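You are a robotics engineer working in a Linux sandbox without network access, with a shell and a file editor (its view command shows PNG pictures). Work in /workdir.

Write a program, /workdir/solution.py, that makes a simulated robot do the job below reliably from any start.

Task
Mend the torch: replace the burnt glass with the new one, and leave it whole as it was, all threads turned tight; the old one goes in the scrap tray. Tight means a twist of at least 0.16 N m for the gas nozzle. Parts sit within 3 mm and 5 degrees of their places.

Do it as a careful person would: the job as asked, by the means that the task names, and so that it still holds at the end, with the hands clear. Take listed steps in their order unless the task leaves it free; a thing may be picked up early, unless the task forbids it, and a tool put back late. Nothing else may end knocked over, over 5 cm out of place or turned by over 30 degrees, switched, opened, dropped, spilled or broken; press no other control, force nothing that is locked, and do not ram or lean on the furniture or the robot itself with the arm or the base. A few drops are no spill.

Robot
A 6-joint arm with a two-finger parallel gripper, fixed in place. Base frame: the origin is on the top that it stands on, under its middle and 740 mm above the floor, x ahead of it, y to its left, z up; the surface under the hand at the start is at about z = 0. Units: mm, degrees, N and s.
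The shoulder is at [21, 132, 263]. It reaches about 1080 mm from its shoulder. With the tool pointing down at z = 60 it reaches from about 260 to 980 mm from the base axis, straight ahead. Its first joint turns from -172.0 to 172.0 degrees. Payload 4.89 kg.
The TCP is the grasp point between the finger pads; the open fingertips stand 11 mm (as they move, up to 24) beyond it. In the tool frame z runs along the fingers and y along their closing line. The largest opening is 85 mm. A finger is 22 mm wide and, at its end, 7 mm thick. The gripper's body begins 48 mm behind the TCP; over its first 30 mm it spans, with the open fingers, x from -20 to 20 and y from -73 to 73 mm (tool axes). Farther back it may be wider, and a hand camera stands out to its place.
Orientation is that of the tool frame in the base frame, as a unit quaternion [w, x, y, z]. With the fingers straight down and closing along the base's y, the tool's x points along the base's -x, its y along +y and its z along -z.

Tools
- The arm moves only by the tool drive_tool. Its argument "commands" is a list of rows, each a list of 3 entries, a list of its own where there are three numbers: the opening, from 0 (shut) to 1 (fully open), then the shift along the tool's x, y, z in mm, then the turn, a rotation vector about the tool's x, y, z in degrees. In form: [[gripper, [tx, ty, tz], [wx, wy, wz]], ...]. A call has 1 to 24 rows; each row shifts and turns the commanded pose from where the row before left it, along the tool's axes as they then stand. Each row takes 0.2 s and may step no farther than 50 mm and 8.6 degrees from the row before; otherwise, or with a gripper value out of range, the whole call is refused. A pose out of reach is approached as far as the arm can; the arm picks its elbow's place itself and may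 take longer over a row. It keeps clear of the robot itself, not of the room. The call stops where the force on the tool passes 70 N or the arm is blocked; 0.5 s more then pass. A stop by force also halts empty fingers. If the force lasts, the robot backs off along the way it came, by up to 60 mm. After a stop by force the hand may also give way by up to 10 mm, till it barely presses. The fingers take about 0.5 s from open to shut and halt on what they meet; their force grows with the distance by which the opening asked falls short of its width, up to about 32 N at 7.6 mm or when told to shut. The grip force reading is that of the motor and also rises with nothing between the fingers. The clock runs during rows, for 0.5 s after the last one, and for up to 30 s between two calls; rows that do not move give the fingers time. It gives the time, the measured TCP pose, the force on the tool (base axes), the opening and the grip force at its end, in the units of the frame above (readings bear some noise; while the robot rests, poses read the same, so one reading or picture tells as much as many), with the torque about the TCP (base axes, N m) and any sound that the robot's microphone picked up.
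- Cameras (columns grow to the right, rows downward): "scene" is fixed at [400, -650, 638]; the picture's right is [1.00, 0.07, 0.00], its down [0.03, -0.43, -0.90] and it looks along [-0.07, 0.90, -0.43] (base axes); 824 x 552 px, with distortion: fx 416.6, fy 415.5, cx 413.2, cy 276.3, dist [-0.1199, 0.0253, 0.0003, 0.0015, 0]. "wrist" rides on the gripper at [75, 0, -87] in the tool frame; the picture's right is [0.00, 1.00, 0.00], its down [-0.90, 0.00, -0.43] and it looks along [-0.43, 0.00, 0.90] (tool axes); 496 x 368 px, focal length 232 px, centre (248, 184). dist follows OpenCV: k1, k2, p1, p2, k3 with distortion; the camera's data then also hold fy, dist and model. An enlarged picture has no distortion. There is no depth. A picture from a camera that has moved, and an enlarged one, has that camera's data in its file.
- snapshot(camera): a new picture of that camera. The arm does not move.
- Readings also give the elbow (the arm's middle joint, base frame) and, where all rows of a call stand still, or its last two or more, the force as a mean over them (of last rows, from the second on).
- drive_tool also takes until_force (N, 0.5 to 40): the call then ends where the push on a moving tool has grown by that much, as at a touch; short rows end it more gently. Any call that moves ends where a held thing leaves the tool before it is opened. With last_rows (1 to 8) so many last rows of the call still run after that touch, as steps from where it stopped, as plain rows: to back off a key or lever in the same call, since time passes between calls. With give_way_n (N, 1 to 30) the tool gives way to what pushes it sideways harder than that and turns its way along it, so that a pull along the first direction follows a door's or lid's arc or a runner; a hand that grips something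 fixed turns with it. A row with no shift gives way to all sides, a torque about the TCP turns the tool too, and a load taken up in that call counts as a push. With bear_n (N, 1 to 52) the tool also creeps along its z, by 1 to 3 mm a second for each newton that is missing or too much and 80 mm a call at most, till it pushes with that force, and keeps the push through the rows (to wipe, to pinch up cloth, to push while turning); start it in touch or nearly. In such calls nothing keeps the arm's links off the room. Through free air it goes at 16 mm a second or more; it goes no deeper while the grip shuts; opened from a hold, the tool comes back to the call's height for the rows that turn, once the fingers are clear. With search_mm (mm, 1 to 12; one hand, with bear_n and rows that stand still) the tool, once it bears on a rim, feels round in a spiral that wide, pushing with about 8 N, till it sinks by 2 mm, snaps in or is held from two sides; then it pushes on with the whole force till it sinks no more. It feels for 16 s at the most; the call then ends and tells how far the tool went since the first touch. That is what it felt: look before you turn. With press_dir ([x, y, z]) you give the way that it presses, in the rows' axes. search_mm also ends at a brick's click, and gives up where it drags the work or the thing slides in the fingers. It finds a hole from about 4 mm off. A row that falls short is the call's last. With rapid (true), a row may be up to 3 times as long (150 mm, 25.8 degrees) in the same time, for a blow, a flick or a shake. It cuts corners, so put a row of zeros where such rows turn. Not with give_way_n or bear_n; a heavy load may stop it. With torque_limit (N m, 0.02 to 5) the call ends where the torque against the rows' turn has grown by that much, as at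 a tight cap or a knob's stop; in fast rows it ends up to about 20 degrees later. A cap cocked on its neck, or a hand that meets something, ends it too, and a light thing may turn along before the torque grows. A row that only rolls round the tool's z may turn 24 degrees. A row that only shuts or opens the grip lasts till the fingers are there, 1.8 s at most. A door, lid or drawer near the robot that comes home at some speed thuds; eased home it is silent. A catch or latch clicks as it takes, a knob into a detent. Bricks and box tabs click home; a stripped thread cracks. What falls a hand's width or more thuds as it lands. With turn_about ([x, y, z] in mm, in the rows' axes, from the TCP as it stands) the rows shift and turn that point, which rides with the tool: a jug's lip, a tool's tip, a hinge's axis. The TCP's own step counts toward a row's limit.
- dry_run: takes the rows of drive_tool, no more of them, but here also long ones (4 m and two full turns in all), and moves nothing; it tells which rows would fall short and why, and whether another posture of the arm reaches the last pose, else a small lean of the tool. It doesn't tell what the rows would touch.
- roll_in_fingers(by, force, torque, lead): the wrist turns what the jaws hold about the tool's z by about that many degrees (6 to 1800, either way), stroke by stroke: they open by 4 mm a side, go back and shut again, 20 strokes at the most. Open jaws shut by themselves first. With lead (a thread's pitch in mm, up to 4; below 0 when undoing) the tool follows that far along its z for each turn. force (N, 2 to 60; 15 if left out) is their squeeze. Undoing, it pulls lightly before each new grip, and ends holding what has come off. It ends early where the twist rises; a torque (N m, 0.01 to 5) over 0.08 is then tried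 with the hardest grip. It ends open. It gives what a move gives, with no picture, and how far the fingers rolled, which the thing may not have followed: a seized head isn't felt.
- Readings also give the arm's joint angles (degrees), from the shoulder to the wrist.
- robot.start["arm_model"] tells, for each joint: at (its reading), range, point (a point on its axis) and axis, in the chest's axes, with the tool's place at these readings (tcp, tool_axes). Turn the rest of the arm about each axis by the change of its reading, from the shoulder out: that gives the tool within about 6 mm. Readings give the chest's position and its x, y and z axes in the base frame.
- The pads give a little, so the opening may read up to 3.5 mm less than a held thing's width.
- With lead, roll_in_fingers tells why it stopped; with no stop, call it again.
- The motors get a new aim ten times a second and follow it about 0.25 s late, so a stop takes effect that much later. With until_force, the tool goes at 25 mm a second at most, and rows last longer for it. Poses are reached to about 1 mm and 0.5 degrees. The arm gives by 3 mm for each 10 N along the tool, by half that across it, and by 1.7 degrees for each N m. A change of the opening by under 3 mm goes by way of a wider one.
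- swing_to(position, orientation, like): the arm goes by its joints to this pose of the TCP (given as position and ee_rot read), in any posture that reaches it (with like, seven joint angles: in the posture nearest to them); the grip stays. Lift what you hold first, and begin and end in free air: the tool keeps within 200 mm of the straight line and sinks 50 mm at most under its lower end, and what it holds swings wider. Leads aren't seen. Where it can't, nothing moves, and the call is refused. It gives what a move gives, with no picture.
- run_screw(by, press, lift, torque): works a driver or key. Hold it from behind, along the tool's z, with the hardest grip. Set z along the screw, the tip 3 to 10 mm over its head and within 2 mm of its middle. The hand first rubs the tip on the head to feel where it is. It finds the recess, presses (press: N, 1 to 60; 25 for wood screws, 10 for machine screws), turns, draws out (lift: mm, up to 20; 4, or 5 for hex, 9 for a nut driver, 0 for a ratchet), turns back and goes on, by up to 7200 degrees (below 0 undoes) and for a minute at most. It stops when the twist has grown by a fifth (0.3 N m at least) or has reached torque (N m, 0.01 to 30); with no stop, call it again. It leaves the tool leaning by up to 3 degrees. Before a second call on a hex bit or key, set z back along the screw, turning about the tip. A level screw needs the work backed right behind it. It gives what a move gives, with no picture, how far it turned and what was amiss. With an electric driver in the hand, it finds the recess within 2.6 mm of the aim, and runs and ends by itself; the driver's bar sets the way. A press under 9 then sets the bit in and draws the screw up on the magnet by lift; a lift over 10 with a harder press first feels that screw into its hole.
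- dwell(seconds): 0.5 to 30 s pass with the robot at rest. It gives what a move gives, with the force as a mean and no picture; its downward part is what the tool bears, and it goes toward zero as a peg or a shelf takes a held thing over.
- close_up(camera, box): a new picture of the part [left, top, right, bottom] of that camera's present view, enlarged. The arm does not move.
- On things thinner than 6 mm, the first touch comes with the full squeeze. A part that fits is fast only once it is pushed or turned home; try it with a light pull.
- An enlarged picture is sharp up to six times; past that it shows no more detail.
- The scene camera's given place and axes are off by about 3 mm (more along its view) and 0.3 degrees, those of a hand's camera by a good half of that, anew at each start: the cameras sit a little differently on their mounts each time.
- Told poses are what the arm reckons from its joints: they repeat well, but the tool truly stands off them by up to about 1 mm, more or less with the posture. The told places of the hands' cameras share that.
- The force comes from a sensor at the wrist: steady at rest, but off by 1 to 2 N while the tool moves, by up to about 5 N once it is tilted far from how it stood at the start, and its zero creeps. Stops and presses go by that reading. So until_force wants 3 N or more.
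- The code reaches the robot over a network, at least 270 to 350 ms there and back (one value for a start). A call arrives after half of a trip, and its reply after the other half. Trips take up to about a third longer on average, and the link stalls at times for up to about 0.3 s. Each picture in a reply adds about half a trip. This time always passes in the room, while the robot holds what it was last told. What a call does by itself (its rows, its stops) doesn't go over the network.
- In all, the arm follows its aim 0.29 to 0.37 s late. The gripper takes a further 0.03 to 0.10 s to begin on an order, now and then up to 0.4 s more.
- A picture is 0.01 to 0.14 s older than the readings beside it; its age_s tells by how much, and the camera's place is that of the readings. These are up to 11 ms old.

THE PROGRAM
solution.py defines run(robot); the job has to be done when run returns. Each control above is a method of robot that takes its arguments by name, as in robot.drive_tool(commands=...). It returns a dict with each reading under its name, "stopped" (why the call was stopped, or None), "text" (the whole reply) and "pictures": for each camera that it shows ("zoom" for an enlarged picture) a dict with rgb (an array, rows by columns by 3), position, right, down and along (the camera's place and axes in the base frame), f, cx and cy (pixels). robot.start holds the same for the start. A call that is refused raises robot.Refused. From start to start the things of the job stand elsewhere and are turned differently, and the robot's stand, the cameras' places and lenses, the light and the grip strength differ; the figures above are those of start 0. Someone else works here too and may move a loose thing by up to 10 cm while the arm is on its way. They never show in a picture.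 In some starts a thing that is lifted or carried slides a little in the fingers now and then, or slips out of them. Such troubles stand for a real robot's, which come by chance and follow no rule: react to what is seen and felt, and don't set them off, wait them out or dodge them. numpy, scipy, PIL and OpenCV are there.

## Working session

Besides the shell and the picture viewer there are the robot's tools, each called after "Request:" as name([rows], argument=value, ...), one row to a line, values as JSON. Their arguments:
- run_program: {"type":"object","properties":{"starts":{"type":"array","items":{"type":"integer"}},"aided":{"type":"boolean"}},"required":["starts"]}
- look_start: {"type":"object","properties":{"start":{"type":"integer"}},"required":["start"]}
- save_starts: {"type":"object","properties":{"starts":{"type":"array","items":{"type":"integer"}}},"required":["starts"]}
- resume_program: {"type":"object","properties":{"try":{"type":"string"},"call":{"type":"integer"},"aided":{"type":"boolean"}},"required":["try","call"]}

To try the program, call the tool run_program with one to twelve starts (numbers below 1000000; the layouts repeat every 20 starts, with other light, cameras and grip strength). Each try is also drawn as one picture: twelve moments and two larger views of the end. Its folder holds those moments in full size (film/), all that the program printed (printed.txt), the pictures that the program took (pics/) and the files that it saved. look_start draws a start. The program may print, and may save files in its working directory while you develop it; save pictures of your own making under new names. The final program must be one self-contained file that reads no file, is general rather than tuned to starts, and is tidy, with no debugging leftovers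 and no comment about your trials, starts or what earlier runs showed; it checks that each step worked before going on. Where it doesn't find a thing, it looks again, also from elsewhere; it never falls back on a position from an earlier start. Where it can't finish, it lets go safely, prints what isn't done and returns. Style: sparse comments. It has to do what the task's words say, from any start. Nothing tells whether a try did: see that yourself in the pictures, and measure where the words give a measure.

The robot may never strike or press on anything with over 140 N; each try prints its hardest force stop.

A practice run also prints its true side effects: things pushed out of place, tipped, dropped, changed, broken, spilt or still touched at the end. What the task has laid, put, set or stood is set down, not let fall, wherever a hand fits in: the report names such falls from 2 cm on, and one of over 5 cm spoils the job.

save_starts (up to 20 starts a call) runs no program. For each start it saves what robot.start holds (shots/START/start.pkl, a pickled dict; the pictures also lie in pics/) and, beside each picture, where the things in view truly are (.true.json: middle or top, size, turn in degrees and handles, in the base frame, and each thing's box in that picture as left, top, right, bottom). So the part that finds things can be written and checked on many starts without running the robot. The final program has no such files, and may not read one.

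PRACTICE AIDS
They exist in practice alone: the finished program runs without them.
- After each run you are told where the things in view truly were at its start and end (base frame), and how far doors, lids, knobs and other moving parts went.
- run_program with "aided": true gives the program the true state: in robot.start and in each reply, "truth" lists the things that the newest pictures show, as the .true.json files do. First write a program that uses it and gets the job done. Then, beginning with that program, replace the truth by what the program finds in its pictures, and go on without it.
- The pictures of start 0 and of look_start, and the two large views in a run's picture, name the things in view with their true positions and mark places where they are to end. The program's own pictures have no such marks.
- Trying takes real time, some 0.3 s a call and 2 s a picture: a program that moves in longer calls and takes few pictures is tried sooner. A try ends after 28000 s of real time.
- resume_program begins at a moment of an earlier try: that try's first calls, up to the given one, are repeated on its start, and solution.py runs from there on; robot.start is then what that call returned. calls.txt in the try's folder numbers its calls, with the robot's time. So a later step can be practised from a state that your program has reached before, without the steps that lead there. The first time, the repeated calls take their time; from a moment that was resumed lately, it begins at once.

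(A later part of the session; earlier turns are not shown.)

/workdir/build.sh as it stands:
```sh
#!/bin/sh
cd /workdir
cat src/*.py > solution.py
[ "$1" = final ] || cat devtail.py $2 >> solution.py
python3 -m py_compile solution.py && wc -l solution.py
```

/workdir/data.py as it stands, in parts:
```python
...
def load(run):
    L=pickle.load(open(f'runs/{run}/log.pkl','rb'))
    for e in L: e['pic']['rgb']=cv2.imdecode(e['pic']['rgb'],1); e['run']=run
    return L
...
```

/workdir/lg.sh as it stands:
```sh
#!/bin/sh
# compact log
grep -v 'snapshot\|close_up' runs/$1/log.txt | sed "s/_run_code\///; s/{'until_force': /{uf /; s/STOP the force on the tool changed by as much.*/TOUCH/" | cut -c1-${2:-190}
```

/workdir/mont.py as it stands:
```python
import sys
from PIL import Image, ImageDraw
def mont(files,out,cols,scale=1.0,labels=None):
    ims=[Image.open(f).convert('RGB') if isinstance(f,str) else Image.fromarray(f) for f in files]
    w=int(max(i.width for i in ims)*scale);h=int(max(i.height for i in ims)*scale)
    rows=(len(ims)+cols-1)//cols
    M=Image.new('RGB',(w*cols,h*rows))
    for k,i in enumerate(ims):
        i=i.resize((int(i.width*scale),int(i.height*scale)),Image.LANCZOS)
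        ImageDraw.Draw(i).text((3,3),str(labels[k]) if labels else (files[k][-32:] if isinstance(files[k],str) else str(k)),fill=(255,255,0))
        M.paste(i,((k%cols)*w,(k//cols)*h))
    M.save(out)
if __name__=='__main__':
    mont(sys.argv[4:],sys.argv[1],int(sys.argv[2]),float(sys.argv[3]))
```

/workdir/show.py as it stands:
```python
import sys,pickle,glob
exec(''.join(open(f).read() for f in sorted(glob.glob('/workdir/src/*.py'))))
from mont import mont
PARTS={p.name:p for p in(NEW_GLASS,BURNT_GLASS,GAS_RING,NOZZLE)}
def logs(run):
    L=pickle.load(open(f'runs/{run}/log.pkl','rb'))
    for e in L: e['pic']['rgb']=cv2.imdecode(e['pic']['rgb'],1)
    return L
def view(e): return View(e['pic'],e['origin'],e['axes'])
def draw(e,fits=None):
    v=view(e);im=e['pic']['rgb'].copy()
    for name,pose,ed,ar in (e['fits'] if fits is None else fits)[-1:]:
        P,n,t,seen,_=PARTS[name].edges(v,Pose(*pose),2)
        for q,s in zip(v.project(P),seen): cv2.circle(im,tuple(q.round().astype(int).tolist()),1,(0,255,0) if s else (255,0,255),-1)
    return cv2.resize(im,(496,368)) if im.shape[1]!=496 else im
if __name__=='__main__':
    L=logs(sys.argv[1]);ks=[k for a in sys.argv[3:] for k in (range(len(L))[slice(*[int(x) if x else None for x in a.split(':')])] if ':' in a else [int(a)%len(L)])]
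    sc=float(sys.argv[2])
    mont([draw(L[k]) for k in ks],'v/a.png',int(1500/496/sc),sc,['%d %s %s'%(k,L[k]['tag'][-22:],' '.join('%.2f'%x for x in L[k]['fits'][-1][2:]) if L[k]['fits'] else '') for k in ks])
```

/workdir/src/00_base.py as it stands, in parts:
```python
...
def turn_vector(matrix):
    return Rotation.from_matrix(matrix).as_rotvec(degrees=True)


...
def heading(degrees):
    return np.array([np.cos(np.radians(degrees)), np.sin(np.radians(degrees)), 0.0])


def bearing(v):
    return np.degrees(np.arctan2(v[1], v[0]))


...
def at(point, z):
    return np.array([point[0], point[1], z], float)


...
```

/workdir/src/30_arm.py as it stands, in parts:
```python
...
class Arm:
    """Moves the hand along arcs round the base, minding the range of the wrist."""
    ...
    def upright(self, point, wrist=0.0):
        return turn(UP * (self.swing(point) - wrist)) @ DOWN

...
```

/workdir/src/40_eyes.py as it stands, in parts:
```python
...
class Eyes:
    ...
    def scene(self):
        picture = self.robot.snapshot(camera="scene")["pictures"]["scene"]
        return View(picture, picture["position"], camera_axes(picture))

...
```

Request:
run_program(starts=[16,1,3,6,7,8,12,2], aided=true)

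```text
start 16: the program ran to its end; ended at 527 s after 251 calls; force stops 0; side effects: none; picture: runs/016_start16/film.png
truly, at the start (base frame, mm): new glass middle [305.0, 173.0, 12.0], turned -173.0 degrees; gas nozzle middle [520.0, 105.0, 116.0], turned 0.0 degrees; scrap top [796.0, 250.0, 4.0], turned -6.0 degrees; leaflet middle [593.0, 464.0, 133.0], turned -9.0 degrees
truly, at the end (base frame, mm): gas nozzle middle [520.0, 105.0, 116.0], turned 37.0 degrees; burnt glass middle [794.0, 250.0, 13.0], turned 13.0 degrees; scrap top [796.0, 250.0, 4.0], turned -6.0 degrees; leaflet middle [593.0, 464.0, 133.0], turned -9.0 degrees; scrap tray middle [796.0, 250.0, 13.0], turned -6.0 degrees
While fitting the new glass: the hand can't get there.
The torch is mended.
calls 251 pics 64 real 619

start 1: the program ran to its end; ended at 411 s after 202 calls; force stops 0; side effects: none; picture: runs/016_start1/film.png
truly, at the start (base frame, mm): new glass middle [367.0, 184.0, 9.0], turned -123.0 degrees; gas nozzle middle [470.0, 205.0, 116.0], turned 0.0 degrees; scrap top [786.0, 230.0, 4.0], turned -27.0 degrees; leaflet middle [410.0, 539.0, 133.0], turned -11.0 degrees; scrap tray middle [786.0, 230.0, 13.0], turned -27.0 degrees
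truly, at the end (base frame, mm): gas nozzle middle [470.0, 205.0, 116.0], turned 31.0 degrees; burnt glass middle [786.0, 230.0, 13.0], turned -3.0 degrees; scrap top [786.0, 230.0, 4.0], turned -27.0 degrees; leaflet middle [410.0, 539.0, 133.0], turned -11.0 degrees; scrap tray middle [786.0, 230.0, 13.0], turned -27.0 degrees
The torch is mended.
calls 202 pics 54 real 529

start 3: the program ran to its end; ended at 423 s after 204 calls; force stops 0; side effects: none; picture: runs/016_start3/film.png
truly, at the start (base frame, mm): new glass middle [545.0, 106.0, 9.0], turned 9.0 degrees; gas nozzle middle [520.0, 205.0, 116.0], turned 0.0 degrees; scrap top [844.0, 223.0, 4.0], turned -13.0 degrees
truly, at the end (base frame, mm): gas nozzle middle [520.0, 205.0, 116.0], turned 28.0 degrees; burnt glass middle [843.0, 222.0, 13.0], turned -3.0 degrees; scrap top [844.0, 223.0, 4.0], turned -13.0 degrees; leaflet middle [507.0, 491.0, 133.0], turned 18.0 degrees
The torch is mended.
calls 204 pics 53 real 529

start 6: the program ran to its end; ended at 438 s after 203 calls; force stops 0; side effects: none; picture: runs/016_start6/film.png
truly, at the start (base frame, mm): new glass middle [298.0, 332.0, 9.0], turned -41.0 degrees; gas nozzle middle [470.0, 155.0, 116.0], turned 0.0 degrees; scrap top [779.0, 284.0, 4.0], turned -18.0 degrees; leaflet middle [492.0, 495.0, 133.0], turned 6.0 degrees
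truly, at the end (base frame, mm): gas nozzle middle [470.0, 155.0, 116.0], turned 24.0 degrees; burnt glass middle [779.0, 284.0, 13.0], turned -2.0 degrees; scrap top [779.0, 284.0, 4.0], turned -18.0 degrees; leaflet middle [492.0, 495.0, 133.0], turned 6.0 degrees
The torch is mended.
calls 203 pics 53 real 501

start 7: the program ran to its end; ended at 260 s after 150 calls; force stops 0; side effects: none; picture: runs/016_start7/film.png
truly, at the start (base frame, mm): new glass middle [213.0, 299.0, 13.0], turned -54.0 degrees; gas nozzle middle [420.0, 255.0, 116.0], turned 0.0 degrees; scrap top [745.0, 198.0, 4.0], turned -11.0 degrees; leaflet middle [341.0, 535.0, 133.0], turned 14.0 degrees
truly, at the end (base frame, mm): new glass middle [213.0, 299.0, 13.0], turned -54.0 degrees; brass gas ring middle [485.0, 395.0, 9.0], turned 13.0 degrees; gas nozzle middle [420.0, 110.0, 36.0], turned 10.0 degrees; burnt glass middle [744.0, 199.0, 13.0], turned -11.0 degrees; scrap top [745.0, 198.0, 4.0], turned -11.0 degrees; leaflet middle [341.0, 535.0, 133.0], turned 14.0 degrees
While fitting the new glass: the hand can't get there.
While fitting the new glass: the hand can't get there.
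While fitting the new glass: the hand can't get there.
While fitting the new glass: the hand can't get there.
While fitting the new glass: the hand can't get there.
While fitting the new glass: the hand can't get there.
While fitting the new glass: the hand can't get there.
While fitting the new glass: the hand can't get there.
Gave up fitting the new glass: it went wrong too often.
Not done: fitting the new glass; fitting the gas ring; screwing the gas nozzle tight.
calls 150 pics 29 real 304

start 8: the program ran to its end; ended at 413 s after 202 calls; force stops 0; side effects: none; picture: runs/016_start8/film.png
truly, at the start (base frame, mm): new glass middle [438.0, 397.0, 9.0], turned 56.0 degrees; gas nozzle middle [570.0, 255.0, 116.0], turned 0.0 degrees; scrap top [901.0, 369.0, 4.0], turned 30.0 degrees
truly, at the end (base frame, mm): gas nozzle middle [570.0, 255.0, 116.0], turned 27.0 degrees; burnt glass middle [889.0, 365.0, 13.0], turned 2.0 degrees; scrap top [901.0, 369.0, 4.0], turned 30.0 degrees; leaflet middle [581.0, 606.0, 133.0], turned -7.0 degrees
The torch is mended.
calls 202 pics 54 real 539

start 12: the program ran to its end; ended at 434 s after 216 calls; force stops 0; side effects: none; picture: runs/016_start12/film.png
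truly, at the start (base frame, mm): new glass middle [549.0, 399.0, 9.0], turned -83.0 degrees; gas nozzle middle [570.0, 255.0, 116.0], turned 0.0 degrees; scrap top [865.0, 406.0, 4.0], turned -17.0 degrees; leaflet middle [513.0, 576.0, 133.0], turned -1.0 degrees
truly, at the end (base frame, mm): gas nozzle middle [570.0, 255.0, 116.0], turned 27.0 degrees; burnt glass middle [855.0, 400.0, 13.0], turned 5.0 degrees; scrap top [865.0, 406.0, 4.0], turned -17.0 degrees; leaflet middle [513.0, 576.0, 133.0], turned -1.0 degrees
While fitting the new glass: the new glass slipped out of the fingers.
The torch is mended.
calls 216 pics 59 real 521

start 2: the program ran to its end; ended at 435 s after 205 calls; force stops 0; side effects: none; picture: runs/016_start2/film.png
truly, at the start (base frame, mm): new glass middle [625.0, 67.0, 9.0], turned -172.0 degrees; gas nozzle middle [470.0, 205.0, 116.0], turned 0.0 degrees; scrap top [774.0, 171.0, 4.0], turned -17.0 degrees; leaflet middle [372.0, 504.0, 133.0], turned -12.0 degrees; swab carton middle [-20.0, 590.0, 23.0], turned 7.0 degrees
truly, at the end (base frame, mm): gas nozzle middle [470.0, 205.0, 116.0], turned 23.0 degrees; burnt glass middle [772.0, 171.0, 13.0], turned -7.0 degrees; scrap top [774.0, 171.0, 4.0], turned -17.0 degrees; leaflet middle [372.0, 504.0, 133.0], turned -12.0 degrees; scrap tray middle [774.0, 171.0, 13.0], turned -17.0 degrees
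The torch is mended.
calls 205 pics 55 real 526
```

```bash
cd /workdir; grep -v 'snapshot\|close_up' runs/016_start7/log.txt | grep -m3 -B6 'out of reach' | cut -c1-330 | tail -12; echo; grep -v 'snapshot\|close_up' runs/016_start16/log.txt | grep -m1 -B7 'out of reach' | cut -c1-330;  ./lg.sh 016_start16 160 | grep -A22 -m1 'right/'
```

```text
96 189.1 attempt/scrap/set_down/move 4  [744.8, 198.5, 71.7] j7 0.4 F [0.2, -0.2, -0.6] Tz 0.02 w 29.1  
97 191.2 attempt/scrap/set_down/move 1 {'until_force': 5} [744.7, 198.8, 45.2] j7 -0.5 F [0.3, -0.2, -0.1] Tz 0.01 w 29.1  
98 193.8 attempt/scrap/set_down/move 10 {'until_force': 4} [744.6, 198.5, 36.6] j7 0.1 F [-0.2, -0.5, 0.4] Tz 0.02 w 29.1 {'stopped in row 8': "the force on the tool changed by as much as was asked; the commanded pose now lies on the row's line, as far along as the tool got"} STOP stopped in row 8: the force on the tool changed 
99 195.3 scrap/set_down/let_go/grip 2  [744.5, 198.5, 36.6] j7 0.1 F [0.0, -0.6, 0.2] Tz 0.03 w 47.2  
100 197.0 attempt/scrap/set_down/move 3  [745.1, 198.5, 96.6] j7 -0.1 F [1.1, -0.3, -0.5] Tz 0.0 w 47.2  
101 199.2 find_tray/look_from/travel/move 6  [742.8, 198.4, 320.1] j7 -0.1 F [0.3, -0.1, -0.8] Tz 0.0 w 47.2  
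103 203.6 find/look_from/travel/move 17  [242.6, 309.2, 319.3] j7 1.1 F [0.3, -0.6, 0.0] Tz 0.01 w 47.2 {'out of reach, approached as far as the arm can': "row 15 (row 15: the arm would meet the robot's body; short by 4.0 mm and 0.0 degrees)"} 
104 204.8 find/look_from/travel/move 2  [242.4, 309.9, 319.1] j7 1.1 F [0.7, -0.7, -0.3] Tz 0.01 w 47.2 {'out of reach, approached as far as the arm can': "row 1 (row 1: the arm would meet the robot's body; short by 33.0 mm and 2.0 degrees)"} 
105 206.1 find/look_from/travel/move 2  [242.4, 309.9, 319.1] j7 1.1 F [0.6, -0.2, 0.2] Tz 0.01 w 47.2 {'out of reach, approached as far as the arm can': "row 1 (row 1: the arm would meet the robot's body; short by 33.0 mm and 2.0 degrees)"} 

    fit 31 new glass [306.25 172.4   12.72] lean 158.3 e 0.74 a 0.91 ([305.0, 173.0, 12.0], 13)
110 220.1 inspect/travel/rise/move 4  [303.5, 173.9, 199.9] j7 21.2 F [-0.1, 0.1, 0.1] Tz -0.02 w 46.8  
111 224.7 close_in/inspect/travel/move 18  [277.4, 196.4, 200.5] j7 -56.9 F [0.7, 0.7, 0.9] Tz -0.11 w 46.8  
112 226.6 close_in/inspect/travel/move 4  [276.9, 195.9, 88.0] j7 -56.6 F [0.4, 0.7, 1.4] Tz -0.08 w 46.8  
    fit 32 new glass [306.85 173.79  11.89] lean 22.8 e 0.80 a 0.93 ([305.0, 173.0, 12.0], 13)
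114 229.4 inspect/travel/rise/move 4  [276.6, 195.5, 200.4] j7 -56.7 F [0.9, 0.7, 0.9] Tz -0.12 w 46.8  
115 234.1 close_in/inspect/travel/move 18  [305.0, 160.2, 199.6] j7 6.9 F [0.7, 0.2, 0.0] Tz 0.03 w 46.8  
116 235.8 close_in/inspect/travel/move 4  [303.6, 162.1, 97.9] j7 6.8 F [0.0, -0.8, 0.2] Tz 0.02 w 46.8 {'out of reach, approached as far as the arm can': "row 3 (row 3: the arm would meet the robot's body; short by 3.0 mm and 0.0 degrees)"} 
145 284.7 right/carry/travel/move 18  [399.7, -120.2, 145.4] j7 150.0 F [0.1, 0.0, 0.4] Tz -0.02 w 30.8  
146 286.6 fit_in/take/right/move 4  [400.0, -119.4, 145.9] j7 156.1 F [-0.3, -0.1, -0.7] Tz 0.0 w 30.8  
147 288.4 take/right/set_down/move 4  [407.4, -122.7, 69.2] j7 156.3 F [-0.5, 0.1, -0.6] Tz 0.01 w 30.8  
148 290.2 take/right/set_down/move 1 {uf 5} [406.8, -122.3, 49.3] j7 156.3 F [-0.5, 0.1, -0.2] Tz 0.02 w 30.8  
149 293.7 take/right/set_down/move 14 {uf 4} [408.5, -122.2, 33.5] j7 156.4 F [-0.5, -0.1, 0.4] Tz 0.0 w 30.8 {'stopped in row 13': "the force on the tool chang
150 295.3 right/set_down/let_go/grip 2  [408.5, -122.1, 33.4] j7 156.0 F [-0.7, 0.1, 0.4] Tz 0.01 w 47.2  
151 296.9 take/right/set_down/move 3  [424.6, -125.6, 91.4] j7 157.3 F [-1.1, 0.0, -0.3] Tz 0.0 w 47.2  
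152 298.5 take/right/rise/move 3  [424.4, -125.4, 149.6] j7 157.3 F [-0.3, 0.3, -0.7] Tz 0.01 w 47.2  
153 300.3 fit_in/take/right/move 4  [424.6, -125.5, 149.7] j7 152.0 F [-0.2, 0.5, 0.3] Tz 0.0 w 47.2  
154 302.4 look_from/travel/rise/move 5  [424.7, -125.9, 320.2] j7 152.0 F [-0.6, 0.0, -0.2] Tz 0.0 w 47.2  
155 307.4 find/look_from/travel/move 20  [401.5, -120.5, 319.9] j7 -0.3 F [0.1, -0.1, 0.1] Tz 0.0 w 47.2  
    fit 42 new glass [ 402.39 -121.33   -2.  ] lean 8.8 e 0.91 a 0.95 ([401.0, -120.0, 9.0], 0)
158 312.4 close_in/inspect/travel/move 7  [401.2, -119.6, 93.0] j7 -4.8 F [-0.1, 0.4, 0.7] Tz 0.0 w 47.2  
    fit 43 new glass [ 400.65 -120.04    8.83] lean 0.2 e 0.88 a 0.89 ([401.0, -120.0, 9.0], 0)
    fit 43 new glass [ 400.33 -119.8    11.19] lean 177.7 e 0.68 a 0.83 ([401.0, -120.0, 9.0], 0)
160 314.9 fit_in/take/pick/move 2  [400.8, -120.6, 77.1] j7 -5.0 F [0.0, -0.4, 0.0] Tz 0.0 w 47.2  
161 317.8 fit_in/take/pick/move 9 {uf 6} [400.0, -120.6, 32.5] j7 -5.6 F [-0.6, -0.3, 0.3] Tz 0.01 w 47.2  
    fit 44 new glass [ 400.89 -120.28    8.24] lean 0.2 e 0.86 a 0.92 ([401.0, -120.0, 9.0], 0)
163 320.9 take/pick/close_on/grip 2  [399.7, -120.1, 32.6] j7 -5.6 F [-0.7, -0.1, 0.7] Tz 0.0 w 29.6  
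164 322.4 fit_in/take/pick/move 1 {uf 10} [399.7, -120.0, 43.9] j7 -5.2 F [0.0, -0.2, -0.2] Tz -0.02 w 29.6  
165 324.6 take/pick/rise/move 5  [400.0, -120.3, 145.9] j7 -5.2 F [0.1, 0.0, 0.3] Tz -0.02 w 29.6  
166 327.8 fit_in/carry/travel/move 11  [519.5, 105.6, 144.3] j7 0.0 F [0.0, -0.7, 0.2] Tz -0.01 w 29.6  
    fit 45 new glass [519.75 105.51 119.6 ] lean 0.3 e 0.88 a 0.93 ([520.0, 105.0, 120.0], 0)
```

```bash
cd /workdir && python3 -c "
from PIL import Image
import glob
a=Image.open(sorted(glob.glob('runs/016_start7/film/*'))[-2]).convert('RGB');b=Image.open('shots/7/pics/000_scene.png' if glob.glob('shots/7/pics/000_scene.png') else glob.glob('shots/7/**/*scene.png',recursive=True)[0]).convert('RGB')
im=Image.new('RGB',(a.width+b.width,b.height));im.paste(a,(0,0));im.paste(b,(a.width,0));im.save('v/a.png')
import pickle,numpy as np
for s in range(20):
    d=pickle.load(open(f'shots/{s}/start.pkl','rb'));print(s,d['position'],d['joint angles'],d['chest position'],d['arm_model']['point'][0])
"; grep -v 'snapshot\|close_up' runs/016_start16/log.txt | grep -A12 -m1 'out of reach' | cut -c1-260 | tail -9
```

```text
0 [466.9, 260.7, 388.3] [16.6, -3.2, 0.0, 101.6, 98.4, 90.0, 16.5] [0.0, -0.0, 263.1] [60.0, 0.0, 0.0]
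1 [535.2, 229.5, 349.3] [11.1, 4.1, 0.0, 100.1, 104.2, 90.0, 11.1] [0.2, 0.1, 263.0] [60.0, 0.0, 0.0]
2 [248.8, 464.7, 350.8] [52.4, 0.4, 0.0, 103.7, 104.1, 90.0, 52.5] [-0.2, -0.1, 263.1] [60.0, 0.0, 0.0]
3 [535.9, -59.2, 412.4] [-23.3, -4.1, 0.0, 98.8, 94.7, 90.0, -23.3] [-0.0, 0.0, 263.1] [60.0, 0.0, 0.0]
4 [511.0, -46.6, 436.0] [-23.1, -7.9, 0.0, 98.8, 90.8, 90.0, -23.1] [0.1, -0.1, 263.0] [60.0, 0.0, 0.0]
5 [546.6, -79.3, 400.4] [-25.0, -2.0, 0.0, 98.6, 96.6, 90.0, -25.0] [-0.0, 0.0, 263.0] [60.0, 0.0, 0.0]
6 [349.4, 267.0, 393.5] [22.7, -16.4, 0.0, 111.5, 95.1, 89.9, 22.7] [-0.2, 0.0, 262.9] [60.0, 0.0, 0.0]
7 [422.6, 450.9, 333.0] [37.8, 11.5, 0.0, 93.9, 105.5, 90.0, 37.9] [0.3, 0.0, 263.0] [60.0, 0.0, 0.0]
8 [527.1, 191.0, 437.4] [6.8, -0.8, 0.0, 92.0, 91.4, 90.0, 6.9] [0.0, -0.0, 263.1] [60.0, 0.0, 0.0]
9 [300.1, 323.9, 365.3] [34.0, -14.4, 0.0, 114.3, 99.9, 90.0, 34.1] [0.1, -0.2, 263.1] [60.0, 0.0, 0.0]
10 [419.5, -120.4, 331.1] [-39.2, -17.2, 0.0, 121.3, 104.2, 90.0, -39.2] [-0.0, -0.2, 263.1] [60.0, 0.0, 0.0]
11 [496.1, 5.8, 353.4] [-17.1, -9.1, 0.0, 112.0, 102.9, 90.0, -17.1] [0.2, -0.0, 263.0] [60.0, 0.0, 0.0]
12 [348.0, 435.2, 329.7] [41.8, 4.0, 0.0, 103.1, 107.2, 90.3, 41.7] [-0.1, -0.1, 263.1] [60.0, 0.0, 0.0]
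13 [613.6, 83.5, 387.0] [-5.2, 7.5, 0.0, 90.6, 98.2, 90.1, -5.3] [-0.1, 0.1, 263.0] [60.0, 0.0, 0.0]
14 [594.3, -204.6, 431.2] [-34.5, 8.7, 0.0, 82.7, 91.4, 90.0, -34.4] [0.0, -0.1, 263.0] [60.0, 0.0, 0.0]
15 [-266.0, -728.8, 437.0] [-123.8, 48.7, 0.0, 21.1, 69.8, 90.0, -123.8] [0.2, 0.1, 263.0] [60.0, 0.0, 0.0]
16 [414.1, 307.1, 334.6] [24.3, -3.6, 0.0, 109.9, 106.3, 90.0, 24.3] [0.0, 0.1, 263.1] [60.0, 0.0, 0.0]
17 [591.8, -212.5, 351.3] [-35.3, 10.1, 0.0, 92.9, 103.0, 90.0, -35.3] [0.1, 0.0, 263.1] [60.0, 0.0, 0.0]
18 [582.1, -202.1, 429.5] [-35.0, 7.0, 0.0, 84.9, 91.9, 90.0, -35.0] [-0.1, 0.2, 263.1] [60.0, 0.0, 0.0]
19 [-42.3, -558.5, 399.3] [-114.0, 8.4, 0.0, 87.8, 96.2, 90.0, -114.0] [0.1, 0.1, 263.1] [60.0, 0.0, 0.0]
120 240.3 fit_in/take/pick/move 2  [303.8, 162.0, 97.9] j7 6.8 F [0.2, -0.4, 0.1] Tz 0.03 w 46.8 {'out of reach, approached as far as the arm can': "row 1 (row 1: the arm would meet the robot's body; short by 17.0 mm and 0.0 degrees)"} 
121 241.7 fit_in/take/pick/move 2  [303.8, 162.0, 97.9] j7 6.8 F [0.4, -0.6, 0.6] Tz 0.03 w 46.8 {'out of reach, approached as far as the arm can': "row 1 (row 1: the arm would meet the robot's body; short by 17.0 mm and 0.0 degrees)"} 
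122 242.9 fit_in/take/pick/move 2  [303.8, 162.0, 97.9] j7 6.8 F [0.3, -0.3, 0.1] Tz 0.03 w 46.8 {'out of reach, approached as far as the arm can': "row 1 (row 1: the arm would meet the robot's body; short by 17.0 mm and 0.0 degrees)"} 
123 244.2 fit_in/take/pick/move 2  [303.8, 162.0, 97.9] j7 6.8 F [0.1, -0.6, 0.2] Tz 0.03 w 46.8 {'out of reach, approached as far as the arm can': "row 1 (row 1: the arm would meet the robot's body; short by 17.0 mm and 0.0 degrees)"} 
124 246.1 attempt/free_hand/rise/move 4  [303.7, 161.7, 199.8] j7 7.1 F [0.7, -0.7, -0.2] Tz 0.03 w 46.8  
125 247.9 look_from/travel/rise/move 4  [304.3, 161.7, 319.7] j7 7.1 F [0.1, -0.7, -0.2] Tz 0.01 w 46.8  
126 249.9 find/look_from/travel/move 5  [306.6, 174.1, 320.0] j7 -0.3 F [-0.7, -0.6, -0.1] Tz 0.0 w 46.8  
    fit 35 new glass [303.68 173.47  13.72] lean 9.4 e 0.92 a 0.94 ([305.0, 173.0, 12.0], 13)
129 255.2 close_in/inspect/travel/move 9  [303.3, 173.2, 200.2] j7 57.0 F [-0.3, 0.2, 0.3] Tz 0.0 w 46.8  
```

View /workdir/v/a.png

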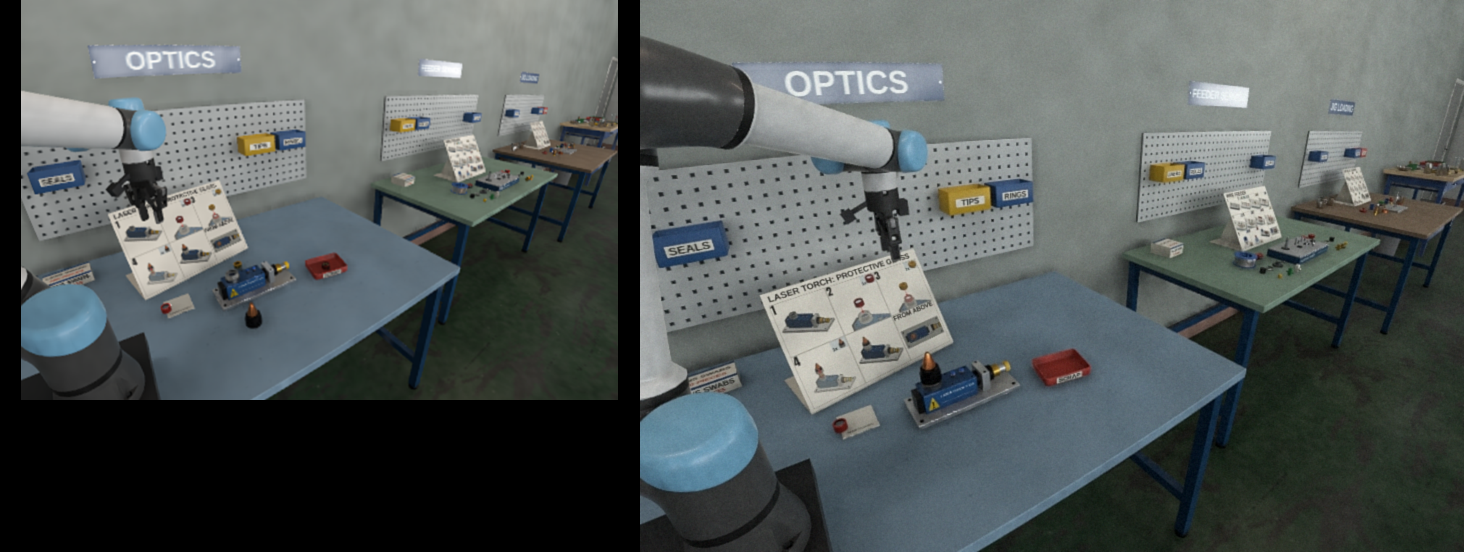

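```bash
cd /workdir && cat > probe.py <<'E'

def run(robot):
    import re
    arm = Arm(robot)
    print('scene', robot.start['pictures']['scene']['position'])
    first = True
    for b in (0, 35, 60, -45, -100):
        out = []
        for z in (320, 200, 90, 30):
            for w in (0, 90, -90, 150):
                ps = [(arm.position, arm.rotation)]
                b0 = bearing(arm.position - arm.hub)
                for f in (1/3, 2/3, 1):
                    p = at(arm.hub + 500 * heading(b0 + (b - b0) * f), 330); ps.append((p, arm.upright(p, w * f)))
                rs = list(range(480, 170, -15))
                for r in rs:
                    p = at(arm.hub + r * heading(b), z); ps.append((p, arm.upright(p, w)))
                rows = [[1.0, (a.T @ (q - p)).tolist(), turn_vector(a.T @ c).tolist()] for (p, a), (q, c) in zip(ps, ps[1:])]
                r = robot.dry_run(commands=rows)
                if first: print({k: str(v)[:500] for k, v in r.items()}); first = False
                m = re.search(r'[Rr]ow (\d+)', r['text'])
                out.append(rs[int(m.group(1)) - 4] if m else 0)
        print('bearing', b, out)
E
./build.sh dev probe.py
```

```text
1340 solution.py
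```

Request:
run_program(starts=[7,16,0], aided=true)

```text
start 7: the program ran to its end; ended at 30 s after 80 calls; force stops 0; side effects: none; picture: runs/017_start7/film.png
truly, at the start (base frame, mm): new glass middle [213.0, 299.0, 13.0], turned -54.0 degrees; gas nozzle middle [420.0, 255.0, 116.0], turned 0.0 degrees; scrap top [745.0, 198.0, 4.0], turned -11.0 degrees; leaflet middle [341.0, 535.0, 133.0], turned 14.0 degrees
truly, at the end (base frame, mm): new glass middle [213.0, 299.0, 13.0], turned -54.0 degrees; gas nozzle middle [420.0, 255.0, 116.0], turned 0.0 degrees; scrap top [745.0, 198.0, 4.0], turned -11.0 degrees; leaflet middle [341.0, 535.0, 133.0], turned 14.0 degrees
scene [ 220.  -500.   638.1]
{'stopped': 'None', 'text': 'every row is in reach', 'every row is in reach': '', 'truth': "[{'name': 'new glass', 'centre': [213.0, 299.0, 13.0], 'size': [30.0, 30.0, 18.0], 'yaw': -54.0, 'tilt': 0, 'foot_top_z': [4.0, 22.0]}, {'name': 'gas nozzle', 'centre': [420.0, 255.0, 116.0], 'size': [48.0, 48.0, 72.0], 'yaw': 0.0, 'tilt': 0, 'foot_top_z': [80.0, 152.0]}, {'name': 'scrap', 'top': [745.0, 198.0, 4.0], 'size': [124.0, 94.0], 'yaw': -11.0}, {'name': 'leaflet', 'centre': [341.0, 535.0, 133.0], 'size': [420.0, 193.0, 265.0], 'yaw': 14.0, 'tilt': 0, 'foot_top_z': [0.0, 265.0]}]", 'pictures': '{}'}
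bearing 0 [0, 0, 0, 0, 210, 195, 195, 180, 255, 255, 255, 255, 270, 270, 270, 270]
bearing 35 [0, 0, 0, 0, 210, 195, 195, 180, 255, 255, 255, 255, 270, 270, 270, 270]
bearing 60 [345, 345, 345, 345, 210, 195, 195, 180, 255, 255, 255, 255, 270, 270, 270, 270]
bearing -45 [0, 0, 0, 0, 210, 195, 195, 180, 255, 255, 255, 255, 270, 270, 270, 270]
bearing -100 [180, 180, 180, 180, 180, 180, 180, 180, 180, 180, 180, 180, 180, 180, 180, 180]

start 16: the program ran to its end; ended at 29 s after 80 calls; force stops 0; side effects: none; picture: runs/017_start16/film.png
truly, at the start (base frame, mm): new glass middle [305.0, 173.0, 12.0], turned -173.0 degrees; gas nozzle middle [520.0, 105.0, 116.0], turned 0.0 degrees; scrap top [796.0, 250.0, 4.0], turned -6.0 degrees; leaflet middle [593.0, 464.0, 133.0], turned -9.0 degrees
truly, at the end (base frame, mm): new glass middle [305.0, 173.0, 12.0], turned -173.0 degrees; gas nozzle middle [520.0, 105.0, 116.0], turned 0.0 degrees; scrap top [796.0, 250.0, 4.0], turned -6.0 degrees; leaflet middle [593.0, 464.0, 133.0], turned -9.0 degrees
scene [ 220. -500.  638.]
{'stopped': 'None', 'text': 'every row is in reach', 'every row is in reach': '', 'truth': "[{'name': 'new glass', 'centre': [305.0, 173.0, 12.0], 'size': [30.0, 30.0, 18.0], 'yaw': -173.0, 'tilt': 13, 'foot_top_z': [0.0, 25.0]}, {'name': 'gas nozzle', 'centre': [520.0, 105.0, 116.0], 'size': [48.0, 48.0, 72.0], 'yaw': 0.0, 'tilt': 0, 'foot_top_z': [80.0, 152.0]}, {'name': 'scrap', 'top': [796.0, 250.0, 4.0], 'size': [124.0, 94.0], 'yaw': -6.0}, {'name': 'leaflet', 'centre': [593.0, 464.0, 133.0], 'size': [420.0, 193.0, 265.0], 'yaw': -9.0, 'tilt': 0, 'foot_top_z': [0.0, 265.0]}]", 'pictures': '{}'}
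bearing 0 [0, 0, 0, 0, 210, 195, 195, 180, 255, 255, 255, 255, 270, 270, 270, 270]
bearing 35 [0, 0, 0, 0, 210, 195, 195, 180, 255, 255, 255, 255, 270, 270, 270, 270]
bearing 60 [345, 345, 345, 345, 210, 195, 195, 180, 255, 255, 255, 255, 270, 270, 270, 270]
bearing -45 [0, 180, 180, 0, 210, 195, 195, 180, 255, 255, 255, 255, 270, 270, 270, 270]
bearing -100 [180, 180, 180, 180, 180, 180, 180, 180, 180, 180, 180, 180, 180, 180, 180, 180]

start 0: the program ran to its end; ended at 27 s after 80 calls; force stops 0; side effects: none; picture: runs/017_start0/film.png
truly, at the start (base frame, mm): new glass middle [322.0, 162.0, 9.0], turned -28.0 degrees; gas nozzle middle [570.0, 205.0, 116.0], turned 0.0 degrees; scrap top [928.0, 248.0, 4.0], turned -28.0 degrees; leaflet middle [577.0, 426.0, 133.0], turned 0.0 degrees
truly, at the end (base frame, mm): new glass middle [322.0, 162.0, 9.0], turned -28.0 degrees; gas nozzle middle [570.0, 205.0, 116.0], turned 0.0 degrees; scrap top [928.0, 248.0, 4.0], turned -28.0 degrees; leaflet middle [577.0, 426.0, 133.0], turned 0.0 degrees
scene [ 400. -650.  638.]
{'stopped': 'None', 'text': 'every row is in reach', 'every row is in reach': '', 'truth': "[{'name': 'new glass', 'centre': [322.0, 162.0, 9.0], 'size': [30.0, 30.0, 18.0], 'yaw': -28.0, 'tilt': 0, 'foot_top_z': [0.0, 18.0]}, {'name': 'gas nozzle', 'centre': [570.0, 205.0, 116.0], 'size': [48.0, 48.0, 72.0], 'yaw': 0.0, 'tilt': 0, 'foot_top_z': [80.0, 152.0]}, {'name': 'scrap', 'top': [928.0, 248.0, 4.0], 'size': [124.0, 94.0], 'yaw': -28.0}, {'name': 'leaflet', 'centre': [577.0, 426.0, 133.0], 'size': [420.0, 193.0, 265.0], 'yaw': 0.0, 'tilt': 0, 'foot_top_z': [0.0, 265.0]}]", 'pictures': '{}'}
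bearing 0 [0, 180, 180, 0, 210, 195, 195, 180, 255, 255, 255, 255, 270, 270, 270, 270]
bearing 35 [0, 180, 180, 0, 210, 195, 195, 180, 255, 255, 255, 255, 270, 270, 270, 270]
bearing 60 [345, 345, 345, 345, 210, 195, 195, 180, 255, 255, 255, 255, 270, 270, 270, 270]
bearing -45 [0, 180, 180, 0, 210, 195, 195, 180, 255, 255, 255, 255, 270, 270, 270, 270]
bearing -100 [180, 180, 180, 180, 180, 180, 180, 180, 180, 180, 180, 180, 180, 180, 180, 180]
```

```bash
cd /workdir && cat > probe.py <<'E'

def run(robot):
    import re
    arm = Arm(robot)
    for b in range(-130, 131, 10):
        out = []; why = set()
        for z in (340, 320, 290, 260, 230, 200, 150, 90, 30):
            ps = [(arm.position, arm.rotation)]
            b0 = bearing(arm.position - arm.hub)
            for f in (.25, .5, .75, 1):
                p = at(arm.hub + 600 * heading(b0 + (b - b0) * f), 330); ps.append((p, arm.upright(p)))
            rs = list(range(520, 170, -20))
            for r in rs:
                p = at(arm.hub + r * heading(b), z); ps.append((p, arm.upright(p)))
            rows = [[1.0, (a.T @ (q - p)).tolist(), turn_vector(a.T @ c).tolist()] for (p, a), (q, c) in zip(ps, ps[1:])]
            r = robot.dry_run(commands=rows)
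            m = re.search(r'[Rr]ow (\d+)', r['text'])
            k = int(m.group(1)) - 5 if m else None
            out.append(0 if k is None else rs[k] if k >= 0 else k)
            if m and (z == 320): why.add(r['text'][:110])
        print(b, out, why if b in (-130, 60, 130) else '')
E
./build.sh dev probe.py
```

```text
1338 solution.py
```

Request:
run_program(starts=[7], aided=true)

```text
start 7: the program ran to its end; ended at 89 s after 243 calls; force stops 0; side effects: none; picture: runs/018_start7/film.png
truly, at the start (base frame, mm): new glass middle [213.0, 299.0, 13.0], turned -54.0 degrees; gas nozzle middle [420.0, 255.0, 116.0], turned 0.0 degrees; scrap top [745.0, 198.0, 4.0], turned -11.0 degrees; leaflet middle [341.0, 535.0, 133.0], turned 14.0 degrees
truly, at the end (base frame, mm): new glass middle [213.0, 299.0, 13.0], turned -54.0 degrees; gas nozzle middle [420.0, 255.0, 116.0], turned 0.0 degrees; scrap top [745.0, 198.0, 4.0], turned -11.0 degrees; leaflet middle [341.0, 535.0, 133.0], turned 14.0 degrees
-130 [-1, -1, -1, -1, -1, -1, -1, -1, -1] {'would fall short: row 4, 5, 6, 7, 8, 9, 10, 11, 12, 13, 14, 15, 16, 17, 18, 19, 20, 21, 22 (row 4: the arm wou'}
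-120 [-1, -1, -1, -1, -1, -1, -1, -1, -1] 
-110 [-1, -1, -1, -1, -1, -1, -1, -1, -1] 
-100 [-1, -1, -1, -1, -1, -1, -1, -1, -1] 
-90 [420, 420, 420, 420, 400, 400, 400, 400, 400] 
-80 [0, 0, 0, 0, 200, 200, 220, 260, 260] 
-70 [0, 0, 0, 0, 200, 200, 220, 260, 260] 
-60 [0, 0, 0, 0, 200, 200, 220, 260, 260] 
-50 [0, 0, 0, 0, 200, 200, 220, 260, 260] 
-40 [0, 0, 0, 0, 200, 200, 220, 260, 260] 
-30 [0, 0, 0, 0, 200, 200, 220, 260, 260] 
-20 [0, 0, 0, 0, 200, 200, 220, 260, 260] 
-10 [0, 0, 0, 0, 200, 200, 220, 260, 260] 
0 [0, 0, 0, 0, 200, 200, 220, 260, 260] 
10 [0, 0, 0, 0, 200, 200, 220, 260, 260] 
20 [0, 0, 0, 0, 200, 200, 220, 260, 260] 
30 [0, 0, 0, 0, 200, 200, 220, 260, 260] 
40 [0, 0, 0, 0, 200, 200, 220, 260, 260] 
50 [0, 0, 0, 0, 200, 200, 220, 260, 280] 
60 [360, 340, 340, 320, 300, 200, 220, 260, 280] {"would fall short: row 14, 15, 16, 17, 18, 19, 20, 21, 22 (row 14: the arm would meet the robot's body; short b"}
70 [380, 360, 360, 340, 320, 300, 260, 260, 280] 
80 [380, 380, 360, 340, 340, 320, 280, 260, 280] 
90 [380, 360, 360, 340, 340, 320, 280, 260, 280] 
100 [340, 340, 340, 340, 320, 300, 280, 260, 280] 
110 [200, 200, 200, 200, 220, 220, 260, 260, 280] 
120 [0, 0, 0, 0, 200, 200, 220, 260, 280] 
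130 [0, 0, 0, 0, 200, 200, 220, 260, 280] set()
```

```bash
cd /workdir && grep 'fit 3[0-9] \|fit 4[01] ' runs/016_start16/log.txt; python3 show.py 016_start16 0.75 31:34 36:41; python3 - <<'E'
import json,glob,numpy as np
for s in range(20):
    T={}
    for f in glob.glob(f'/workdir/shots/{s}/**/*.true.json',recursive=True):
        d=json.load(open(f))
        for t in (d if isinstance(d,list) else d.get('things',[])): T[t['name']]=t.get('centre') or t.get('top')
    print(s,' '.join('%s r%.0f b%.0f'%(k[:9],np.hypot(T[k][0]-60,T[k][1]),np.degrees(np.arctan2(T[k][1],T[k][0]-60))) for k in('new glass','gas nozzle','scrap') if k in T),end=' | ' if s%2==0 else '\n')
E
```

```text
    fit 30 new glass [303.66 173.48  13.95] lean 12.8 e 0.93 a 0.97 ([305.0, 173.0, 12.0], 13)
    fit 31 new glass [305.81 172.24  13.54] lean 20.8 e 0.81 a 0.92 ([305.0, 173.0, 12.0], 13)
    fit 31 new glass [306.25 172.4   12.72] lean 158.3 e 0.74 a 0.91 ([305.0, 173.0, 12.0], 13)
    fit 32 new glass [306.85 173.79  11.89] lean 22.8 e 0.80 a 0.93 ([305.0, 173.0, 12.0], 13)
    fit 33 new glass [306.33 173.94  12.82] lean 22.7 e 0.75 a 0.91 ([305.0, 173.0, 12.0], 13)
    fit 35 new glass [303.68 173.47  13.72] lean 9.4 e 0.92 a 0.94 ([305.0, 173.0, 12.0], 13)
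    fit 36 new glass [305.12 173.42  11.91] lean 12.4 e 0.76 a 0.80 ([305.0, 173.0, 12.0], 13)
    fit 36 new glass [305.19 172.23  12.64] lean 164.8 e 0.66 a 0.85 ([305.0, 173.0, 12.0], 13)
    fit 37 new glass [306.26 171.31  12.51] lean 22.1 e 0.80 a 0.91 ([305.0, 173.0, 12.0], 13)
    fit 38 new glass [305.54 173.6   11.32] lean 12.8 e 0.90 a 0.92 ([305.0, 173.0, 12.0], 13)
    fit 39 new glass [305.52 172.99  10.85] lean 12.7 e 0.84 a 0.92 ([305.0, 173.0, 12.0], 13)
    fit 40 new glass [305.86 172.39 124.26] lean 13.0 e 0.85 a 0.95 ([305.0, 173.0, 125.0], 12)
0 new glass r308 b32 gas nozzl r550 b22 scrap r903 b16 | 1 new glass r358 b31 gas nozzl r458 b27 scrap r762 b18
2 new glass r569 b7 gas nozzl r458 b27 scrap r734 b13 | 3 new glass r496 b12 gas nozzl r504 b24 scrap r815 b16
4 new glass r279 b29 gas nozzl r570 b27 scrap r884 b20 | 5 new glass r424 b0 gas nozzl r438 b21 scrap r763 b26
6 new glass r408 b54 gas nozzl r438 b21 scrap r773 b22 | 7 new glass r336 b63 gas nozzl r441 b35 scrap r713 b16
8 new glass r548 b46 gas nozzl r570 b27 scrap r918 b24 | 9 new glass r452 b8 gas nozzl r441 b35 scrap r744 b27
10 new glass r479 b44 gas nozzl r526 b29 scrap r823 b18 | 11 new glass r844 b-12 gas nozzl r624 b-24 scrap r389 b-48
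12 new glass r631 b39 gas nozzl r570 b27 scrap r902 b27 | 13 new glass r475 b-39 gas nozzl r569 b-23 scrap r842 b-29
14 new glass r354 b56 gas nozzl r347 b27 scrap r606 b8 | 15 new glass r339 b-50 gas nozzl r602 b-71 scrap r949 b-77
16 new glass r300 b35 gas nozzl r472 b13 scrap r777 b19 | 17 new glass r412 b4 gas nozzl r504 b24 scrap r806 b19
18 new glass r452 b10 gas nozzl r550 b22 scrap r904 b19 | 19 new glass r896 b-82 gas nozzl r657 b-74 scrap r382 b-53
```

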